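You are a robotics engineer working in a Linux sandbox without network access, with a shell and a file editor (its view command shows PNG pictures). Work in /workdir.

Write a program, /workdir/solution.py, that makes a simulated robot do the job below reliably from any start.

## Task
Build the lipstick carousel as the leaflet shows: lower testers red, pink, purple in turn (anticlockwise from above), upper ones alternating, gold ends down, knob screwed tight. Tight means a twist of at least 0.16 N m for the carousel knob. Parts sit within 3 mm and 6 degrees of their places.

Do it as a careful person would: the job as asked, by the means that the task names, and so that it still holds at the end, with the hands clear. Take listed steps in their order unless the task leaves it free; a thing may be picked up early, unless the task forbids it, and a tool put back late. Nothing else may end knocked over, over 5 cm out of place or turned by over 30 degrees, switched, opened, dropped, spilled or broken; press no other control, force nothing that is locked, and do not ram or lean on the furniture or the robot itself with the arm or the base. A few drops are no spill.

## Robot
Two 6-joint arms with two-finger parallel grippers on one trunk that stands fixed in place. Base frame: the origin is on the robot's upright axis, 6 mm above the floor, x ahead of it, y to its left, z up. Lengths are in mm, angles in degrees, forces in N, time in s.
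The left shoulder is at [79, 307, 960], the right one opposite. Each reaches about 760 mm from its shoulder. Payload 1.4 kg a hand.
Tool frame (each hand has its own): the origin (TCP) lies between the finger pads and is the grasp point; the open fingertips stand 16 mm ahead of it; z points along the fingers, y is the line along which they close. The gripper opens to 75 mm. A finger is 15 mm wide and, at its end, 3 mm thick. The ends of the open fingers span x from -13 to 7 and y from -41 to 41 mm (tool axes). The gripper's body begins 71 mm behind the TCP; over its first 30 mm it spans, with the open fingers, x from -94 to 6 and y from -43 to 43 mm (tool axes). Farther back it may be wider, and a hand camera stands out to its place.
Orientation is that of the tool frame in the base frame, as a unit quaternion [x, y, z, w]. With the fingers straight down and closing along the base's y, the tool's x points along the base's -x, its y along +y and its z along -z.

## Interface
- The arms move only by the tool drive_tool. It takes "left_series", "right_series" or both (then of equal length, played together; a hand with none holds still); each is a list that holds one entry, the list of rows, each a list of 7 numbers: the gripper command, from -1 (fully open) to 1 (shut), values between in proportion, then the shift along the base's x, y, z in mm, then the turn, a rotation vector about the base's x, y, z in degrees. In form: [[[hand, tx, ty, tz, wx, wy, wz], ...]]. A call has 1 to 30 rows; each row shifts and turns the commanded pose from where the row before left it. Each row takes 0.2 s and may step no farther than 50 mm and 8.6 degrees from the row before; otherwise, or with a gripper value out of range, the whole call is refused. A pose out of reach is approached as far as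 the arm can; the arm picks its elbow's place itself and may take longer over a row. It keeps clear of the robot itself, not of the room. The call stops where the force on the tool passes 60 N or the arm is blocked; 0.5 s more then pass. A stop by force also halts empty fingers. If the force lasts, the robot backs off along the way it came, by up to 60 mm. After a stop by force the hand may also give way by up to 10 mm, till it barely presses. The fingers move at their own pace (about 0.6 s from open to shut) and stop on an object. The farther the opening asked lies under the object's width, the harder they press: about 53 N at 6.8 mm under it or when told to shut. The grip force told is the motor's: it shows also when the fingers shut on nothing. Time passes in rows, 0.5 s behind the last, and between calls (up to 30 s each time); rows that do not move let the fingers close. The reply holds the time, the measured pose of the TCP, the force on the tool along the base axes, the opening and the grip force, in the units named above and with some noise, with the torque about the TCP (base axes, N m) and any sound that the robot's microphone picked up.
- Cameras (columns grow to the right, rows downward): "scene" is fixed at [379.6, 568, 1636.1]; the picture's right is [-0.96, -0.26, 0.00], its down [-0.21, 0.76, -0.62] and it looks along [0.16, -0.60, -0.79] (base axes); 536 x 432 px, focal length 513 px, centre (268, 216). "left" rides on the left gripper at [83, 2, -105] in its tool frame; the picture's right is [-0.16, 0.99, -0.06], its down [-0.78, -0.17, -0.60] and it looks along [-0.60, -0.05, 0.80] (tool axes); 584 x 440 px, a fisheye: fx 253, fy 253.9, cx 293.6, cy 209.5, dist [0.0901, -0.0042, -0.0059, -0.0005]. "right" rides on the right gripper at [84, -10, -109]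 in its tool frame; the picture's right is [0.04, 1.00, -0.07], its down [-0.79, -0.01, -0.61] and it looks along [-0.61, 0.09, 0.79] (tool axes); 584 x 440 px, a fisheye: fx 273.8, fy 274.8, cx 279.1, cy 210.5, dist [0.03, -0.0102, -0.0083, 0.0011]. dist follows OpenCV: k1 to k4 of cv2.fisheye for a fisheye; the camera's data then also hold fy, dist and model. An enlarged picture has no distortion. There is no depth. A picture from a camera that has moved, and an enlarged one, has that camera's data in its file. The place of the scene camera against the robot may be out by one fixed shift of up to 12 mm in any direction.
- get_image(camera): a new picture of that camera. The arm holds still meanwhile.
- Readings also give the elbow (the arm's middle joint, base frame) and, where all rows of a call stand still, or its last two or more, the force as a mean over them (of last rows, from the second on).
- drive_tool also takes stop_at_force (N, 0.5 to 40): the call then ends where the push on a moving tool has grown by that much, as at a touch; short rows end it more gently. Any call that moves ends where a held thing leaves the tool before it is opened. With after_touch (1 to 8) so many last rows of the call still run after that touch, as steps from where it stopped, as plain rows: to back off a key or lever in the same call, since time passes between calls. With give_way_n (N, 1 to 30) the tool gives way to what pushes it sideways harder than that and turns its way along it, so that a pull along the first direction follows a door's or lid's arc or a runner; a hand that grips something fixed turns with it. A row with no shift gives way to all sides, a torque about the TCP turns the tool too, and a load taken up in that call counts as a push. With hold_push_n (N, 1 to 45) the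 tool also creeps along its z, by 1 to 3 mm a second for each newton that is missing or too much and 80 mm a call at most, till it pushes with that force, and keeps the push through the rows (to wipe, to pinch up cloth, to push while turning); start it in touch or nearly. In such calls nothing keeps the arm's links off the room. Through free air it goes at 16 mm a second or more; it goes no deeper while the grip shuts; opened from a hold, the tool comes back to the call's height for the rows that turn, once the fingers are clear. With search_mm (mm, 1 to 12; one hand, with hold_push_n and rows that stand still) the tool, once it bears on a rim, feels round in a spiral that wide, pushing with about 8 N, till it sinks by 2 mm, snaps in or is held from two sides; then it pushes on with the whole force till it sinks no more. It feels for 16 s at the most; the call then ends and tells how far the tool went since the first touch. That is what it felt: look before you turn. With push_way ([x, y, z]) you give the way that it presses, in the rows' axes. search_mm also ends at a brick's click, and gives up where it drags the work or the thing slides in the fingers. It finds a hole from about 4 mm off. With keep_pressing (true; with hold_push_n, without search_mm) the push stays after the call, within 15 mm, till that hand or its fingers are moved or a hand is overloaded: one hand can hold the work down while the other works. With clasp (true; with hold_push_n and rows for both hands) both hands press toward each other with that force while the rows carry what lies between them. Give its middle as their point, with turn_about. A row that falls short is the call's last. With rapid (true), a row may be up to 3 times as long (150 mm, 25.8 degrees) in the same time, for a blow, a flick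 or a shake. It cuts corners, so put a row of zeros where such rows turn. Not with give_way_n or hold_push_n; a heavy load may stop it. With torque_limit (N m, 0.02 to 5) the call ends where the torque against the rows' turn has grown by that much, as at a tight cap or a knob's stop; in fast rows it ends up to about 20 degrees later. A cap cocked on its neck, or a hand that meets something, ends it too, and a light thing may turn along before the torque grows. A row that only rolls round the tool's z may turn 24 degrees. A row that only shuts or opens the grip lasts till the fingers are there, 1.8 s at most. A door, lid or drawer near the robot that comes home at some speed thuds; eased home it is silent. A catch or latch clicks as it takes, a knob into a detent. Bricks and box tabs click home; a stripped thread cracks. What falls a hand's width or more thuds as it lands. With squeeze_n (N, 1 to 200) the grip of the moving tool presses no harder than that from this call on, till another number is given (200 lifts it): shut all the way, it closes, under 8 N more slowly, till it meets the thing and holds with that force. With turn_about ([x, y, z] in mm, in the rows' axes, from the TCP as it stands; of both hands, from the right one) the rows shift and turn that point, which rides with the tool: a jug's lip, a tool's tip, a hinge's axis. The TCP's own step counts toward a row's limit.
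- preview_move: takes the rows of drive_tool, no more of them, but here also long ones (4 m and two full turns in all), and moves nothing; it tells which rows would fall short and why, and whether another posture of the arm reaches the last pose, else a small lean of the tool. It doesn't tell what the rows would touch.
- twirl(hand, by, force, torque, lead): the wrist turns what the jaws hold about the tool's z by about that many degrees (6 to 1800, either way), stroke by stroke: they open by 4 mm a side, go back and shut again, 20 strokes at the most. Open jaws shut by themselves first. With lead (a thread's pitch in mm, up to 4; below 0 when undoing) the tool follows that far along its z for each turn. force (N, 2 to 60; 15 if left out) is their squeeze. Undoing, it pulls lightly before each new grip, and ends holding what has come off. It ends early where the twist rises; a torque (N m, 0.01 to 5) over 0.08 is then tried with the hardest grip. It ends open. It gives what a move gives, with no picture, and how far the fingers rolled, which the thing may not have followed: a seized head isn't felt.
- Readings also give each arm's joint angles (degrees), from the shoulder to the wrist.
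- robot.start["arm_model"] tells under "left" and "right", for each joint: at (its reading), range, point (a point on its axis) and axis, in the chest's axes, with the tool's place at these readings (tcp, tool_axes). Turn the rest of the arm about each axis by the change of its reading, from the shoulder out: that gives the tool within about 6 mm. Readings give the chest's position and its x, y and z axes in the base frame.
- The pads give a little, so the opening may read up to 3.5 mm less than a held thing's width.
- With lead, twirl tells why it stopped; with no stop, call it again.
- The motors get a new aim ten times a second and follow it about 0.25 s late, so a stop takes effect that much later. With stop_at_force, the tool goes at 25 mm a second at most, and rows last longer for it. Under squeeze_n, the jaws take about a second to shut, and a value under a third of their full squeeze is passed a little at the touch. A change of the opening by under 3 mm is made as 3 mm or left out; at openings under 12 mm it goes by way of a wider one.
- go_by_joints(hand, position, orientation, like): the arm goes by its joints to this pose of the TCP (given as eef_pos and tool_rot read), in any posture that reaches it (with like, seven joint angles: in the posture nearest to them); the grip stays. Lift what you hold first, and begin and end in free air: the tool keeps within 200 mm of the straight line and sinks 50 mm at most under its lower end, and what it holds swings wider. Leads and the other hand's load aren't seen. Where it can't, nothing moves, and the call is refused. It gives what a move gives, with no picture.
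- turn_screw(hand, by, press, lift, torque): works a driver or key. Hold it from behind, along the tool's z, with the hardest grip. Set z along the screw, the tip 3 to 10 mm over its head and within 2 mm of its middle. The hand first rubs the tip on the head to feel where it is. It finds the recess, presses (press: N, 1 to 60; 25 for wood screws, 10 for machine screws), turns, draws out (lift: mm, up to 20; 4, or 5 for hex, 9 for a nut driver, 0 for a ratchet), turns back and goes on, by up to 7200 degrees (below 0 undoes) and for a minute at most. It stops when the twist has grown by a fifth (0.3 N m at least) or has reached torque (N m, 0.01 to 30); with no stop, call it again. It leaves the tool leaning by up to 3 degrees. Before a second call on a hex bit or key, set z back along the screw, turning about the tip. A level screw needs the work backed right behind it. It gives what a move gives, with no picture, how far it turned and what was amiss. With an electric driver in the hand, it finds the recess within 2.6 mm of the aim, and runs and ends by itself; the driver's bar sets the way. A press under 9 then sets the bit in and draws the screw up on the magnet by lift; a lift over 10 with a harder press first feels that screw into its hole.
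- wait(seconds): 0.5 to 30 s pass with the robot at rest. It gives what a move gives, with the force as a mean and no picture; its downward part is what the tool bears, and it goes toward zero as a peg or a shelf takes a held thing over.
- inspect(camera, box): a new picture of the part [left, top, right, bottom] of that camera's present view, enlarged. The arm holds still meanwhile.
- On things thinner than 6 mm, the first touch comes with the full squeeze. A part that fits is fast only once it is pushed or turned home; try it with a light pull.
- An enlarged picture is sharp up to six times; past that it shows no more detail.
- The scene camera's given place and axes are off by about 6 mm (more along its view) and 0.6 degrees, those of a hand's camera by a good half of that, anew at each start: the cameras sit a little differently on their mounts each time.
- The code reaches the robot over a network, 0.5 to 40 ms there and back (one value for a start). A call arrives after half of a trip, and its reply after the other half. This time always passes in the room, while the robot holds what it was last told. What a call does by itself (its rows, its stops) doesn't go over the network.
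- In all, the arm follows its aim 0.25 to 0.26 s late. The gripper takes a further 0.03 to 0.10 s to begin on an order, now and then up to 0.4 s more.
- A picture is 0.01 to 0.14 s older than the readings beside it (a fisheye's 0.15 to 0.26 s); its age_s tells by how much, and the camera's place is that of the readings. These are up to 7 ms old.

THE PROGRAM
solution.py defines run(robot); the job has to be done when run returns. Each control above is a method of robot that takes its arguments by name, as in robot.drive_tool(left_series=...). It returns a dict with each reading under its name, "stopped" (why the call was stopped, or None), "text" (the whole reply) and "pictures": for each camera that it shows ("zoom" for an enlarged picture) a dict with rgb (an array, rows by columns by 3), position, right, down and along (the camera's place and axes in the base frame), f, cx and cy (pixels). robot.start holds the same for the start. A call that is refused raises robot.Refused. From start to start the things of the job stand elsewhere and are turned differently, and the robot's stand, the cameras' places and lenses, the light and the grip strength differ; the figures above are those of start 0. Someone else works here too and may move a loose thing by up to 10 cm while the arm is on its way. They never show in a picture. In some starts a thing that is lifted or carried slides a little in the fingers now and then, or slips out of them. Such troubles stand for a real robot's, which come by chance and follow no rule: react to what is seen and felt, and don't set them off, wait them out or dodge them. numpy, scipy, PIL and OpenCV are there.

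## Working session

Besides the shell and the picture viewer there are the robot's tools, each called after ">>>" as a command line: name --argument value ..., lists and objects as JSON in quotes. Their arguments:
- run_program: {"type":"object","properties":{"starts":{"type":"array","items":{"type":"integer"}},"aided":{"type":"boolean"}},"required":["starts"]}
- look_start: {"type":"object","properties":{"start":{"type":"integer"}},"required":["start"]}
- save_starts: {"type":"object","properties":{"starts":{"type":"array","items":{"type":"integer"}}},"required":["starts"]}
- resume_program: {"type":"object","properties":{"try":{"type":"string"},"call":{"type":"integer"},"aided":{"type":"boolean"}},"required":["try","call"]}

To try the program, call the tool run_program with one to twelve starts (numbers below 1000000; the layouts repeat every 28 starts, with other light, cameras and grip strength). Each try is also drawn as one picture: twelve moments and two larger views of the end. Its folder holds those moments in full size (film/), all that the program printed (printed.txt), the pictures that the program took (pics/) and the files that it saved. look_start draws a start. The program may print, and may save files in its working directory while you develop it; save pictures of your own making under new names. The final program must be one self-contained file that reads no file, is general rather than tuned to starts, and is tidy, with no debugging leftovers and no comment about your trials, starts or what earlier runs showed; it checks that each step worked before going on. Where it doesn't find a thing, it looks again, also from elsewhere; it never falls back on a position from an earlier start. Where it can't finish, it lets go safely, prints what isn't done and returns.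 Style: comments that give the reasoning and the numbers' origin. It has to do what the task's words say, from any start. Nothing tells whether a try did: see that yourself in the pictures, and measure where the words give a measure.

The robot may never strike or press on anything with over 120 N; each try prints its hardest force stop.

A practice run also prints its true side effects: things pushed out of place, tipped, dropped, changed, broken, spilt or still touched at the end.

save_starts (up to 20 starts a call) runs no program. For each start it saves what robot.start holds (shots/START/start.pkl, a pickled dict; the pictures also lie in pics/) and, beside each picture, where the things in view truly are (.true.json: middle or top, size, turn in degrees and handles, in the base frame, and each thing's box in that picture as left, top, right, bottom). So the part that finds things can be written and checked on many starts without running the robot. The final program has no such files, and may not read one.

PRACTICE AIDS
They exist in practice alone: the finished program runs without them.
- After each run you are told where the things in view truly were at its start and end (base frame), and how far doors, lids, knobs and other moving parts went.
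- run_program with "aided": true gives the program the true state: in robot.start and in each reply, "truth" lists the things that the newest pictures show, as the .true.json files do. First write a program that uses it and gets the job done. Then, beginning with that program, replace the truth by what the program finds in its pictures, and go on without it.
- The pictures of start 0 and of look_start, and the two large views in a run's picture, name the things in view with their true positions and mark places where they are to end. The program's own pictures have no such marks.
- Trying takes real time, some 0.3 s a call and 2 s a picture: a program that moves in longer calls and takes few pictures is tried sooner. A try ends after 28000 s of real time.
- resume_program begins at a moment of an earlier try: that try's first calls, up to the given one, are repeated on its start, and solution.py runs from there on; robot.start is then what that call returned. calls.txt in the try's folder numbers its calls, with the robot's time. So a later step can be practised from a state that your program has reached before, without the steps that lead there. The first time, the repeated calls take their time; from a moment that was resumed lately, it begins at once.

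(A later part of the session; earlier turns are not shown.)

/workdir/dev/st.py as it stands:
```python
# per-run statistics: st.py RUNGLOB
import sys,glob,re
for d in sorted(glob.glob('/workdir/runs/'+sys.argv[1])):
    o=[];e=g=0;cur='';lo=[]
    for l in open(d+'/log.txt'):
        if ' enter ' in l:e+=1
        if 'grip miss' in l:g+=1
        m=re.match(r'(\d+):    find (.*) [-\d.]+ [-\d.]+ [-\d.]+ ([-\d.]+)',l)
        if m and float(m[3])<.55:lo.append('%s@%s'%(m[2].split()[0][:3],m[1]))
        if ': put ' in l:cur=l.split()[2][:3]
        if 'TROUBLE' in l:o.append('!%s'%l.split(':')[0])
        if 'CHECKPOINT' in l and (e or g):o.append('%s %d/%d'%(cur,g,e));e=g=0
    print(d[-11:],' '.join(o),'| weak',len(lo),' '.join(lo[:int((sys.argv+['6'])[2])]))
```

>>> run_program --starts '[57,59,60,62,63,64,65,66]' --aided true

```text
start 57: the program ran to its end; ended at 1020 s after 768 calls; force stops 0; side effects: none; picture: runs/025_start57/film.png
truly, at the start (base frame, mm): carousel foot middle [523.0, 62.0, 860.0], turned -107.0 degrees; thrust ring middle [721.0, 48.0, 754.0], turned -93.0 degrees; thrust ring middle [529.0, 408.0, 754.0], turned -77.0 degrees; large carousel plate middle [601.0, 278.0, 768.0], turned -86.0 degrees; spacer tube middle [490.0, 386.0, 775.0], turned -63.0 degrees; small carousel plate middle [414.0, 221.0, 768.0], turned -90.0 degrees; sign drum middle [607.0, -80.0, 773.0], turned -83.0 degrees; red lipstick tester middle [511.0, -261.0, 789.0], turned 73.0 degrees; pink lipstick tester middle [520.0, -198.0, 789.0], turned -168.0 degrees; purple lipstick tester middle [430.0, -161.0, 789.0], turned -174.0 degrees; red lipstick tester middle [466.0, -132.0, 789.0], turned -132.0 degrees; pink lipstick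 tester middle [457.0, -195.0, 789.0], turned -146.0 degrees; purple lipstick tester middle [574.0, -265.0, 789.0], turned 109.0 degrees; orange lipstick tester middle [493.0, -165.0, 789.0], turned 58.0 degrees; brown lipstick tester middle [484.0, -228.0, 789.0], turned -40.0 degrees; orange lipstick tester middle [538.0, -294.0, 789.0], turned 70.0 degrees
truly, at the end (base frame, mm): carousel foot middle [523.0, 62.0, 860.0], turned -107.0 degrees; thrust ring middle [524.0, 62.0, 772.0], turned -18.0 degrees; thrust ring middle [523.0, 62.0, 869.0], turned -105.0 degrees; large carousel plate middle [524.0, 62.0, 795.0], turned 114.0 degrees; spacer tube middle [523.0, 62.0, 839.0], turned -100.0 degrees; small carousel plate middle [523.0, 61.0, 892.0], turned 158.0 degrees; sign drum middle [523.0, 62.0, 933.0], turned -53.0 degrees; red lipstick tester middle [545.0, 14.0, 817.0], turned -169.0 degrees; pink lipstick tester middle [471.0, 67.0, 817.0], turned -155.0 degrees; purple lipstick tester middle [555.0, 104.0, 817.0], turned 70.0 degrees; red lipstick tester middle [503.0, 111.0, 817.0], turned 105.0 degrees; pink lipstick tester middle [576.0, 56.0, 817.0], turned 30.0 degrees; purple lipstick tester middle [493.0, 19.0, 817.0], turned 159.0 degrees; orange lipstick tester middle [563.0, 78.0, 913.0], turned -78.0 degrees; brown lipstick tester middle [507.0, 101.0, 913.0], turned -100.0 degrees; orange lipstick tester middle [484.0, 45.0, 913.0], turned 110.0 degrees
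Trouble: the ring sticks on the post.
real 1923 cpu 116 MB 552

start 59: the program ran to its end; ended at 1125 s after 826 calls; force stops 0; side effects: none; picture: runs/025_start59/film.png
truly, at the start (base frame, mm): carousel foot middle [559.0, 2.0, 854.0], turned -71.0 degrees; thrust ring middle [668.0, -50.0, 748.0], turned -101.0 degrees; thrust ring middle [641.0, 275.0, 748.0], turned -103.0 degrees; large carousel plate middle [673.0, 177.0, 762.0], turned -115.0 degrees; spacer tube middle [488.0, 301.0, 769.0], turned -116.0 degrees; small carousel plate middle [485.0, 195.0, 762.0], turned -103.0 degrees; red lipstick tester middle [455.0, -319.0, 783.0], turned -157.0 degrees; pink lipstick tester middle [508.0, -283.0, 783.0], turned 96.0 degrees; purple lipstick tester middle [473.0, -192.0, 783.0], turned -40.0 degrees; red lipstick tester middle [519.0, -198.0, 783.0], turned -98.0 degrees; pink lipstick tester middle [467.0, -234.0, 783.0], turned -175.0 degrees; purple lipstick tester middle [496.0, -368.0, 783.0], turned -93.0 degrees; orange lipstick tester middle [513.0, -241.0, 783.0], turned 132.0 degrees; brown lipstick tester middle [461.0, -277.0, 783.0], turned 177.0 degrees; orange lipstick tester middle [449.0, -362.0, 783.0], turned -47.0 degrees; brown lipstick tester middle [502.0, -325.0, 783.0], turned 88.0 degrees
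truly, at the end (base frame, mm): carousel foot middle [559.0, 1.0, 854.0], turned -72.0 degrees; thrust ring middle [559.0, 2.0, 863.0], turned -40.0 degrees; large carousel plate middle [559.0, 2.0, 789.0], turned 140.0 degrees; spacer tube middle [559.0, 2.0, 833.0], turned -76.0 degrees; small carousel plate middle [560.0, 1.0, 886.0], turned 140.0 degrees; sign drum middle [559.0, 2.0, 927.0], turned -63.0 degrees; red lipstick tester middle [518.0, 35.0, 810.0], turned 133.0 degrees; pink lipstick tester middle [509.0, -17.0, 810.0], turned 156.0 degrees; purple lipstick tester middle [569.0, 54.0, 810.0], turned -119.0 degrees; red lipstick tester middle [599.0, -32.0, 810.0], turned 25.0 degrees; pink lipstick tester middle [609.0, 19.0, 810.0], turned 27.0 degrees; purple lipstick tester middle [549.0, -51.0, 810.0], turned 34.0 degrees; orange lipstick tester middle [517.0, -3.0, 907.0], turned 158.0 degrees; brown lipstick tester middle [557.0, 44.0, 907.0], turned 110.0 degrees; orange lipstick tester middle [603.0, 4.0, 907.0], turned 176.0 degrees; brown lipstick tester middle [563.0, -42.0, 907.0], turned -140.0 degrees
Trouble: the purple tester is not seen where it should be.
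real 2032 cpu 129 MB 553

start 60: the program ran to its end; ended at 1023 s after 744 calls; force stops 0; side effects: none; picture: runs/025_start60/film.png
truly, at the start (base frame, mm): carousel foot middle [501.0, -6.0, 860.0], turned -83.0 degrees; thrust ring middle [664.0, 50.0, 748.0], turned -90.0 degrees; thrust ring middle [607.0, 351.0, 748.0], turned -60.0 degrees; large carousel plate middle [625.0, 235.0, 763.0], turned -91.0 degrees; spacer tube middle [538.0, 321.0, 770.0], turned -87.0 degrees; small carousel plate middle [432.0, 227.0, 763.0], turned -89.0 degrees; sign drum middle [589.0, -202.0, 768.0], turned -74.0 degrees; red lipstick tester middle [446.0, -284.0, 785.0], turned -175.0 degrees; pink lipstick tester middle [495.0, -238.0, 785.0], turned -171.0 degrees; purple lipstick tester middle [444.0, -149.0, 785.0], turned 0.0 degrees; red lipstick tester middle [493.0, -148.0, 785.0], turned -155.0 degrees; pink lipstick tester middle [445.0, -194.0, 785.0], turned -152.0 degrees; purple lipstick tester middle [497.0, -328.0, 785.0], turned 179.0 degrees; orange lipstick tester middle [494.0, -193.0, 785.0], turned 114.0 degrees; brown lipstick tester middle [445.0, -239.0, 785.0], turned -62.0 degrees; orange lipstick tester middle [447.0, -329.0, 785.0], turned 145.0 degrees
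truly, at the end (base frame, mm): carousel foot middle [501.0, -6.0, 860.0], turned -83.0 degrees; thrust ring middle [501.0, -7.0, 869.0], turned -102.0 degrees; thrust ring middle [500.0, -7.0, 768.0], turned -62.0 degrees; large carousel plate middle [501.0, -7.0, 792.0], turned 130.0 degrees; spacer tube middle [501.0, -6.0, 838.0], turned -124.0 degrees; small carousel plate middle [501.0, -7.0, 894.0], turned 117.0 degrees; sign drum middle [501.0, -6.0, 938.0], turned -51.0 degrees; red lipstick tester middle [466.0, 36.0, 814.0], turned 89.0 degrees; pink lipstick tester middle [446.0, -17.0, 814.0], turned -142.0 degrees; purple lipstick tester middle [521.0, 45.0, 814.0], turned -110.0 degrees; red lipstick tester middle [537.0, -51.0, 814.0], turned -63.0 degrees; pink lipstick tester middle [557.0, 2.0, 814.0], turned 33.0 degrees; purple lipstick tester middle [483.0, -60.0, 814.0], turned -64.0 degrees; orange lipstick tester middle [459.0, 6.0, 916.0], turned 138.0 degrees; brown lipstick tester middle [516.0, 36.0, 916.0], turned -165.0 degrees; orange lipstick tester middle [545.0, -21.0, 916.0], turned -26.0 degrees
real 1999 cpu 100 MB 552

start 62: the program ran to its end; ended at 1061 s after 765 calls; force stops 0; side effects: none; picture: runs/025_start62/film.png
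truly, at the start (base frame, mm): carousel foot middle [537.0, 43.0, 853.0], turned -68.0 degrees; thrust ring middle [738.0, 141.0, 754.0], turned -62.0 degrees; thrust ring middle [660.0, 368.0, 754.0], turned -101.0 degrees; large carousel plate middle [445.0, 243.0, 766.0], turned -70.0 degrees; spacer tube middle [521.0, 352.0, 773.0], turned -37.0 degrees; small carousel plate middle [636.0, 280.0, 766.0], turned -76.0 degrees; sign drum middle [650.0, -163.0, 771.0], turned -92.0 degrees; red lipstick tester middle [512.0, -251.0, 787.0], turned -16.0 degrees; pink lipstick tester middle [537.0, -196.0, 787.0], turned -12.0 degrees; purple lipstick tester middle [465.0, -139.0, 787.0], turned 125.0 degrees; red lipstick tester middle [505.0, -122.0, 787.0], turned -100.0 degrees; pink lipstick tester middle [480.0, -176.0, 787.0], turned -22.0 degrees; purple lipstick tester middle [568.0, -270.0, 787.0], turned -130.0 degrees; orange lipstick tester middle [521.0, -159.0, 787.0], turned -59.0 degrees; brown lipstick tester middle [496.0, -214.0, 787.0], turned -128.0 degrees; orange lipstick tester middle [527.0, -288.0, 787.0], turned -41.0 degrees
truly, at the end (base frame, mm): carousel foot middle [544.0, 48.0, 853.0], turned -77.0 degrees; thrust ring middle [544.0, 48.0, 771.0], turned 60.0 degrees; large carousel plate middle [544.0, 47.0, 792.0], turned 128.0 degrees; spacer tube middle [544.0, 47.0, 833.0], turned -52.0 degrees; small carousel plate middle [545.0, 47.0, 883.0], turned 110.0 degrees; sign drum middle [545.0, 47.0, 922.0], turned -79.0 degrees; red lipstick tester middle [514.0, 87.0, 812.0], turned -118.0 degrees; pink lipstick tester middle [496.0, 40.0, 812.0], turned 3.0 degrees; purple lipstick tester middle [564.0, 93.0, 812.0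], turned 5.0 degrees; red lipstick tester middle [575.0, 7.0, 812.0], turned 50.0 degrees; pink lipstick tester middle [594.0, 54.0, 812.0], turned 137.0 degrees; purple lipstick tester middle [525.0, 1.0, 812.0], turned -24.0 degrees; orange lipstick tester middle [508.0, 65.0, 903.0], turned -47.0 degrees; brown lipstick tester middle [562.0, 83.0, 903.0], turned 100.0 degrees; orange lipstick tester middle [581.0, 29.0, 903.0], turned 139.0 degrees; brown lipstick tester middle [527.0, 11.0, 903.0], turned 81.0 degrees
Trouble: the pink tester is not seen where it should be.
real 1852 cpu 119 MB 552

start 63: the program ran to its end; ended at 952 s after 686 calls; force stops 0; side effects: none; picture: runs/025_start63/film.png
truly, at the start (base frame, mm): carousel foot middle [533.0, -70.0, 851.0], turned -90.0 degrees; thrust ring middle [625.0, 56.0, 751.0], turned -87.0 degrees; thrust ring middle [730.0, 252.0, 751.0], turned -98.0 degrees; large carousel plate middle [660.0, 177.0, 764.0], turned -87.0 degrees; spacer tube middle [582.0, 291.0, 771.0], turned -123.0 degrees; small carousel plate middle [471.0, 178.0, 764.0], turned -99.0 degrees; sign drum middle [607.0, -236.0, 769.0], turned -115.0 degrees; red lipstick tester middle [454.0, -323.0, 784.0], turned 122.0 degrees; pink lipstick tester middle [483.0, -271.0, 784.0], turned -23.0 degrees; purple lipstick tester middle [417.0, -208.0, 784.0], turned 120.0 degrees; red lipstick tester middle [459.0, -194.0, 784.0], turned 127.0 degrees; pink lipstick tester middle [429.0, -246.0, 784.0], turned -176.0 degrees; purple lipstick tester middle [508.0, -347.0, 784.0], turned -149.0 degrees; orange lipstick tester middle [471.0, -232.0, 784.0], turned -139.0 degrees; brown lipstick tester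 middle [441.0, -284.0, 784.0], turned 36.0 degrees; orange lipstick tester middle [466.0, -361.0, 784.0], turned 88.0 degrees
truly, at the end (base frame, mm): carousel foot middle [536.0, -70.0, 851.0], turned -90.0 degrees; thrust ring middle [536.0, -70.0, 768.0], turned -79.0 degrees; thrust ring middle [536.0, -70.0, 859.0], turned -125.0 degrees; large carousel plate middle [536.0, -71.0, 790.0], turned 131.0 degrees; spacer tube middle [536.0, -71.0, 831.0], turned -157.0 degrees; small carousel plate middle [536.0, -70.0, 881.0], turned 107.0 degrees; sign drum middle [536.0, -70.0, 920.0], turned -92.0 degrees; red lipstick tester middle [504.0, -33.0, 810.0], turned 30.0 degrees; pink lipstick tester middle [487.0, -81.0, 810.0], turned 1.0 degrees; purple lipstick tester middle [553.0, -24.0, 810.0], turned 8.0 degrees; red lipstick tester middle [569.0, -109.0, 810.0], turned -85.0 degrees; pink lipstick tester middle [585.0, -61.0, 810.0], turned 0.0 degrees; purple lipstick tester middle [520.0, -118.0, 810.0], turned -48.0 degrees; orange lipstick tester middle [501.0, -52.0, 901.0], turned -119.0 degrees; brown lipstick tester middle [556.0, -35.0, 901.0], turned -63.0 degrees; orange lipstick tester middle [572.0, -90.0, 901.0], turned -82.0 degrees
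real 1808 cpu 100 MB 551

start 64: the program ran to its end; ended at 1030 s after 729 calls; force stops 0; side effects: none; picture: runs/025_start64/film.png
truly, at the start (base frame, mm): carousel foot middle [521.0, -36.0, 850.0], turned -109.0 degrees; thrust ring middle [682.0, -48.0, 747.0], turned -91.0 degrees; thrust ring middle [696.0, 271.0, 747.0], turned -83.0 degrees; large carousel plate middle [634.0, 140.0, 761.0], turned -88.0 degrees; spacer tube middle [521.0, 255.0, 768.0], turned -114.0 degrees; small carousel plate middle [480.0, 117.0, 761.0], turned -87.0 degrees; sign drum middle [621.0, -253.0, 766.0], turned -108.0 degrees; red lipstick tester middle [434.0, -348.0, 781.0], turned 135.0 degrees; pink lipstick tester middle [489.0, -321.0, 781.0], turned -72.0 degrees; purple lipstick tester middle [469.0, -229.0, 781.0], turned 36.0 degrees; red lipstick tester middle [513.0, -242.0, 781.0], turned 100.0 degrees; pink lipstick tester middle [457.0, -269.0, 781.0], turned 40.0 degrees; purple lipstick tester middle [466.0, -401.0, 781.0], turned 10.0 degrees; orange lipstick tester middle [501.0, -281.0, 781.0], turned 49.0 degrees; brown lipstick tester middle [446.0, -308.0, 781.0], turned 127.0 degrees; orange lipstick tester middle [422.0, -388.0, 781.0], turned -164.0 degrees
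truly, at the end (base frame, mm): carousel foot middle [529.0, -40.0, 850.0], turned -108.0 degrees; thrust ring middle [529.0, -40.0, 859.0], turned -83.0 degrees; thrust ring middle [529.0, -39.0, 765.0], turned -85.0 degrees; large carousel plate middle [529.0, -40.0, 787.0], turned 115.0 degrees; spacer tube middle [529.0, -40.0, 830.0], turned -107.0 degrees; small carousel plate middle [529.0, -40.0, 881.0], turned 117.0 degrees; sign drum middle [529.0, -40.0, 922.0], turned -83.0 degrees; red lipstick tester middle [508.0, 7.0, 808.0], turned 37.0 degrees; pink lipstick tester middle [478.0, -36.0, 808.0], turned -36.0 degrees; purple lipstick tester middle [559.0, 2.0, 808.0], turned -77.0 degrees; red lipstick tester middle [551.0, -87.0, 808.0], turned -156.0 degrees; pink lipstick tester middle [581.0, -45.0, 808.0], turned -142.0 degrees; purple lipstick tester middle [500.0, -82.0, 808.0], turned 103.0 degrees; orange lipstick tester middle [489.0, -27.0, 902.0], turned 79.0 degrees; brown lipstick tester middle [543.0, -1.0, 902.0], turned 15.0 degrees; orange lipstick tester middle [569.0, -54.0, 902.0], turned 38.0 degrees
Trouble: the spacer sticks on the post.
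real 1994 cpu 103 MB 555

start 65: the program ran to its end; ended at 1233 s after 871 calls; force stops 0; side effects: none; picture: runs/025_start65/film.png
truly, at the start (base frame, mm): carousel foot middle [571.0, -7.0, 850.0], turned -98.0 degrees; thrust ring middle [739.0, 3.0, 741.0], turned -95.0 degrees; thrust ring middle [708.0, 306.0, 741.0], turned -83.0 degrees; large carousel plate middle [687.0, 204.0, 755.0], turned -67.0 degrees; spacer tube middle [583.0, 343.0, 763.0], turned -108.0 degrees; small carousel plate middle [523.0, 170.0, 755.0], turned -90.0 degrees; sign drum middle [615.0, -183.0, 761.0], turned -124.0 degrees; red lipstick tester middle [472.0, -292.0, 777.0], turned 75.0 degrees; pink lipstick tester middle [517.0, -246.0, 777.0], turned 167.0 degrees; purple lipstick tester middle [465.0, -161.0, 777.0], turned 125.0 degrees; red lipstick tester middle [512.0, -158.0, 777.0], turned 120.0 degrees; pink lipstick tester middle [467.0, -205.0, 777.0], turned 69.0 degrees; purple lipstick tester middle [522.0, -333.0, 777.0], turned -96.0 degrees; orange lipstick tester middle [515.0, -202.0, 777.0], turned -93.0 degrees; brown lipstick tester middle [469.0, -248.0, 777.0], turned -151.0 degrees; orange lipstick tester middle [474.0, -335.0, 777.0], turned -106.0 degrees
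truly, at the end (base frame, mm): carousel foot middle [517.0, 82.0, 850.0], turned -112.0 degrees; thrust ring middle [517.0, 81.0, 859.0], turned -60.0 degrees; large carousel plate middle [517.0, 81.0, 783.0], turned -130.0 degrees; spacer tube middle [517.0, 81.0, 828.0], turned -132.0 degrees; small carousel plate middle [517.0, 82.0, 882.0], turned 151.0 degrees; sign drum middle [517.0, 82.0, 925.0], turned -93.0 degrees; red lipstick tester middle [465.0, 90.0, 805.0], turned 59.0 degrees; pink lipstick tester middle [483.0, 40.0, 805.0], turned -160.0 degrees; purple lipstick tester middle [499.0, 132.0, 805.0], turned 62.0 degrees; red lipstick tester middle [571.0, 72.0, 805.0], turned -73.0 degrees; pink lipstick tester middle [552.0, 123.0, 805.0], turned -51.0 degrees; purple lipstick tester middle [536.0, 31.0, 805.0], turned 20.0 degrees; orange lipstick tester middle [476.0, 70.0, 904.0], turned -64.0 degrees; brown lipstick tester middle [506.0, 124.0, 904.0], turned 72.0 degrees; orange lipstick tester middle [560.0, 93.0, 904.0], turned 138.0 degrees; brown lipstick tester middle [529.0, 40.0, 904.0], turned 138.0 degrees
Trouble: the left arm stopped: stopped in row 12 (left hand): the arm was blocked (hand on something outside); the commanded pose is now the measured one.
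Trouble: the left arm stopped: stopped in row 1 (left hand): the arm was blocked (forearm on something outside); the commanded pose is now the measured one.
Trouble: the left arm has no clear way.
Trouble: the small plate is not seen where it should be.
real 2052 cpu 135 MB 553

start 66: the program ran to its end; ended at 1104 s after 762 calls; force stops 0; side effects: none; picture: runs/025_start66/film.png
truly, at the start (base frame, mm): carousel foot middle [521.0, 14.0, 842.0], turned -89.0 degrees; thrust ring middle [715.0, 33.0, 737.0], turned -60.0 degrees; thrust ring middle [656.0, 328.0, 737.0], turned -89.0 degrees; large carousel plate middle [447.0, 184.0, 751.0], turned -99.0 degrees; spacer tube middle [507.0, 334.0, 758.0], turned -84.0 degrees; small carousel plate middle [598.0, 198.0, 751.0], turned -106.0 degrees; sign drum middle [665.0, -66.0, 756.0], turned -71.0 degrees; red lipstick tester middle [437.0, -285.0, 772.0], turned 111.0 degrees; pink lipstick tester middle [493.0, -255.0, 772.0], turned 63.0 degrees; purple lipstick tester middle [469.0, -161.0, 772.0], turned 11.0 degrees; red lipstick tester middle [515.0, -173.0, 772.0], turned -91.0 degrees; pink lipstick tester middle [459.0, -203.0, 772.0], turned 85.0 degrees; purple lipstick tester middle [471.0, -338.0, 772.0], turned 26.0 degrees; orange lipstick tester middle [504.0, -214.0, 772.0], turned 17.0 degrees; brown lipstick tester middle [448.0, -244.0, 772.0], turned 32.0 degrees; orange lipstick tester middle [426.0, -326.0, 772.0], turned 155.0 degrees
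truly, at the end (base frame, mm): carousel foot middle [524.0, 11.0, 842.0], turned -89.0 degrees; thrust ring middle [525.0, 11.0, 755.0], turned -57.0 degrees; large carousel plate middle [524.0, 10.0, 778.0], turned 121.0 degrees; spacer tube middle [524.0, 11.0, 821.0], turned -96.0 degrees; small carousel plate middle [524.0, 10.0, 874.0], turned 135.0 degrees; sign drum middle [524.0, 11.0, 915.0], turned -57.0 degrees; red lipstick tester middle [498.0, 56.0, 799.0], turned 11.0 degrees; pink lipstick tester middle [471.0, 10.0, 799.0], turned 87.0 degrees; purple lipstick tester middle [498.0, -35.0, 799.0], turned 87.0 degrees; red lipstick tester middle [551.0, -35.0, 799.0], turned 10.0 degrees; pink lipstick tester middle [577.0, 10.0, 799.0], turned -92.0 degrees; purple lipstick tester middle [550.0, 56.0, 799.0], turned -60.0 degrees; orange lipstick tester middle [482.0, 11.0, 895.0], turned 44.0 degrees; brown lipstick tester middle [525.0, 53.0, 895.0], turned -34.0 degrees; orange lipstick tester middle [566.0, 9.0, 895.0], turned 31.0 degrees; brown lipstick tester middle [523.0, -32.0, 895.0], turned -32.0 degrees
Trouble: the ring is not seen where it should be.
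real 1958 cpu 107 MB 553
```

```bash
cd /workdir && python dev/st.py '025*'; grep -E "HEARD|TROUBLE|again|stack" runs/025*/log.txt | cut -c10-190; for s in 57 59 60 62 63 64 65 66; do echo $s $(grep -E "STROKE.* 2[0-9].00|pressed|torque grew" runs/025_start$s/log.txt | awk '/STROKE/{printf "g%s %s | ",$3,substr($5,1,1)} /pressed/{printf "tw%s ",$NF} /STOP/{printf "row%s ",$7}'); done
```

```text
025_start57 !68 rin 1/5 rin 0/4 lar 2/3 red 1/7 pur 2/5 pin 2/3 red 2/4 pur 2/4 pin 2/3 spa 1/4 rin 2/3 sma 2/4 bro 2/3 ora 1/4 bro 1/6 ora 1/6 dru 1/4 kno 2/10 | weak 0 
025_start59 rin 2/3 lar 1/4 red 1/6 pur 2/4 pin 3/5 red 1/4 !230 pur 1/4 pin 1/7 spa 2/5 rin 2/6 sma 1/4 bro 2/3 ora 2/4 bro 1/5 ora 1/5 dru 2/5 kno 6/7 | weak 1 pur@230
025_start60 rin 2/5 lar 1/7 red 2/3 pur 1/4 pin 2/6 red 2/4 pur 2/5 pin 2/7 spa 2/4 rin 3/4 sma 1/6 bro 2/4 ora 2/6 bro 2/4 ora 1/3 dru 1/4 kno 3/3 | weak 0 
025_start62 rin 2/4 lar 2/3 red 2/3 pur 1/4 pin 2/4 red 1/7 pur 2/5 !263 pin 2/5 spa 1/5 rin 4/3 sma 2/4 bro 2/6 ora 2/3 bro 2/3 ora 2/4 dru 2/3 kno 2/3 | weak 2 rin@70 pin@263
025_start63 rin 2/4 lar 1/6 red 2/4 pur 2/5 pin 1/4 red 2/4 pur 1/3 pin 2/4 spa 1/4 rin 2/4 sma 1/4 bro 2/3 ora 1/4 bro 3/4 ora 1/3 dru 2/4 kno 1/3 | weak 0 
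025_start64 rin 1/6 lar 3/3 red 1/3 pur 1/4 pin 2/4 red 1/5 pur 1/6 pin 1/3 !305 spa 1/4 spa 0/4 rin 2/4 sma 1/3 bro 1/5 ora 2/6 bro 1/4 ora 1/3 dru 1/4 kno 2/4 | weak 0 
025_start65 !53 !54 rin 1/4 lar 4/5 red 1/7 pur 1/3 pin 1/6 red 1/4 pur 1/5 pin 1/3 spa 1/4 rin 2/4 !434 sma 2/0 !438 sma 2/9 bro 2/4 ora 1/6 bro 2/5 ora 1/6 dru 1/5 kno 2/5 | weak 4 rin@124 foo@413 sma@438 sma@438
025_start66 rin 1/7 lar 2/5 red 2/4 pur 1/3 pin 2/3 red 2/4 pur 1/4 pin 1/5 spa 1/5 !329 rin 1/4 sma 1/8 bro 1/5 ora 1/6 bro 1/3 ora 1/4 dru 1/5 kno 1/4 | weak 1 rin@329
start57/log.txt:68: TROUBLE the ring sticks on the post
start59/log.txt:230: TROUBLE the purple tester is not seen where it should be
start59/log.txt:274: stack 0.44 [1.12 2.34 0.68 0.00 0.00 -0.01]
start59/log.txt:274: again purple tester 0.87 [494.83 -367.34 748.63]
start62/log.txt:263: TROUBLE the pink tester is not seen where it should be
start62/log.txt:307: stack 0.51 [2.41 2.61 0.13 0.00 -0.00 0.36]
start62/log.txt:307: again pink tester 0.70 [536.20 -196.27 753.37]
start64/log.txt:305: TROUBLE the spacer sticks on the post
start65/log.txt:53: TROUBLE the left arm stopped: stopped in row 12 (left hand): the arm was blocked (hand on something outside); the commanded pose is now the measured one
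start65/log.txt:54: TROUBLE the left arm stopped: stopped in row 1 (left hand): the arm was blocked (forearm on something outside); the commanded pose is now the measured one
start65/log.txt:97: stack 0.66 [-50.57 90.48 0.62 0.00 0.00 0.00]
start65/log.txt:97: again ring 0.57 [705.39 35.37 736.14]
start65/log.txt:434: TROUBLE the left arm has no clear way
start65/log.txt:438: TROUBLE the small plate is not seen where it should be
start65/log.txt:486: stack 0.27 [-191.92 -343.97 -0.42 -0.00 -0.00 44.10]
start65/log.txt:486: again small plate 0.72 [555.69 266.06 737.06]
start66/log.txt:329: TROUBLE the ring is not seen where it should be
start66/log.txt:373: stack 0.25 [292.02 252.78 0.26 0.00 0.00 29.89]
start66/log.txt:373: again ring 0.70 [594.53 401.69 733.47]
57 tw0.00 g2.94 F | tw0.01 g2.67 F | tw0.00 g2.49 F | tw0.00 g2.38 F | row14 g2.10 T | row3 g1.97 T |
59 tw0.04 g2.75 F | tw0.22 g2.56 F | row4 g2.16 T | row3 g2.26 T |
60 tw0.03 g2.73 F | tw-0.02 g2.92 F | tw0.09 g2.74 F | tw-0.02 g2.49 F | tw0.03 g1.95 F | row12 g2.10 T | row4 g2.02 T |
62 tw-0.01 g3.93 F | tw0.15 g3.39 F | row7 g3.68 T | row3 g1.84 T |
63 tw0.03 g2.70 F | tw0.03 g2.32 F | tw0.13 g2.16 F | row3 g1.88 T | row3 g1.89 T |
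64 tw0.08 g3.30 F | tw-0.06 g3.09 F | tw0.02 g2.86 F | tw0.00 g2.69 F | tw0.18 g2.50 F | tw0.06 g2.28 F | row15 g2.03 T | row3 g1.96 T |
65 tw0.06 g2.79 F | tw0.03 g2.47 F | tw0.00 g2.25 F | row12 g2.14 T | row3 g2.06 T |
66 tw0.05 g2.92 F | tw0.10 g2.69 F | tw0.06 g2.49 F | tw0.22 g2.24 F | row3 g2.06 T | row3 g1.99 T |
```

```bash
cd /workdir && ls && wc -l src/* && cat dev/build.sh dev/resume.sh dev/lg.sh && df -h /workdir | tail -1 && nproc && free -g
```

```text
dev
pics
runs
shots
solution.py
src
src_old1
src_old2
start0
   146 src/00_head.py
   128 src/10_kin.py
   292 src/20_shapes.py
   382 src/30_vision.py
   205 src/40_arm.py
    86 src/50_calib.py
   264 src/60_bench.py
   119 src/70_plan.py
   395 src/80_build.py
   110 src/85_knob.py
   198 src/90_main.py
  2325 total
#!/bin/bash
# usage: build.sh [extra files...]  -> dev solution with recorder ; build.sh final
cd /workdir
if [ "$1" = final ]; then cat src/[0-9]*.py | grep -v '#D$' > solution.py; else cat src/[0-9]*.py dev/hooks.py "$@" dev/rec.py > solution.py; fi
python -c "import ast;ast.parse(open('solution.py').read())" && wc -l solution.py
#!/bin/bash
# resume.sh RUNDIR CALL [extra]: embeds that checkpoint
cd /workdir
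python - "$@" <<'P'
import sys,base64,zlib
b=base64.b64encode(zlib.compress(open(f'runs/{sys.argv[1]}/ck_{sys.argv[2]}.pkl','rb').read())).decode()
open('/tmp/res.py','w').write(f'''
def run(robot):
    import base64,zlib,io
    robot.n={sys.argv[2]}
    b=_U(io.BytesIO(zlib.decompress(base64.b64decode("{b}")))).load()
    globals().get('experiment',Builder.build)(b)
''')
P
shift; shift; dev/build.sh /tmp/res.py "$@"
#!/bin/bash
# lg.sh RUN from to [exclude-regex]
awk -F: -v a=$2 -v b=$3 '$1+0>=a && $1+0<=b' /workdir/runs/$1/log.txt | grep -Ev "${4:-search|calib}" | sed -E 's/\.00([] )])/\1/g; s/([ [(-])0\./\1./g; s/  +/ /g; s/large plate/LP/g; s/small plate/SP/g; s/ tester/T/g' | cut -c1-${W:-200}
/dev/vda        252G  7.8G   74G  10% /
2
               total        used        free      shared  buff/cache   available
Mem:               3           0           3           0           0           3
Swap:              0           0           0
```

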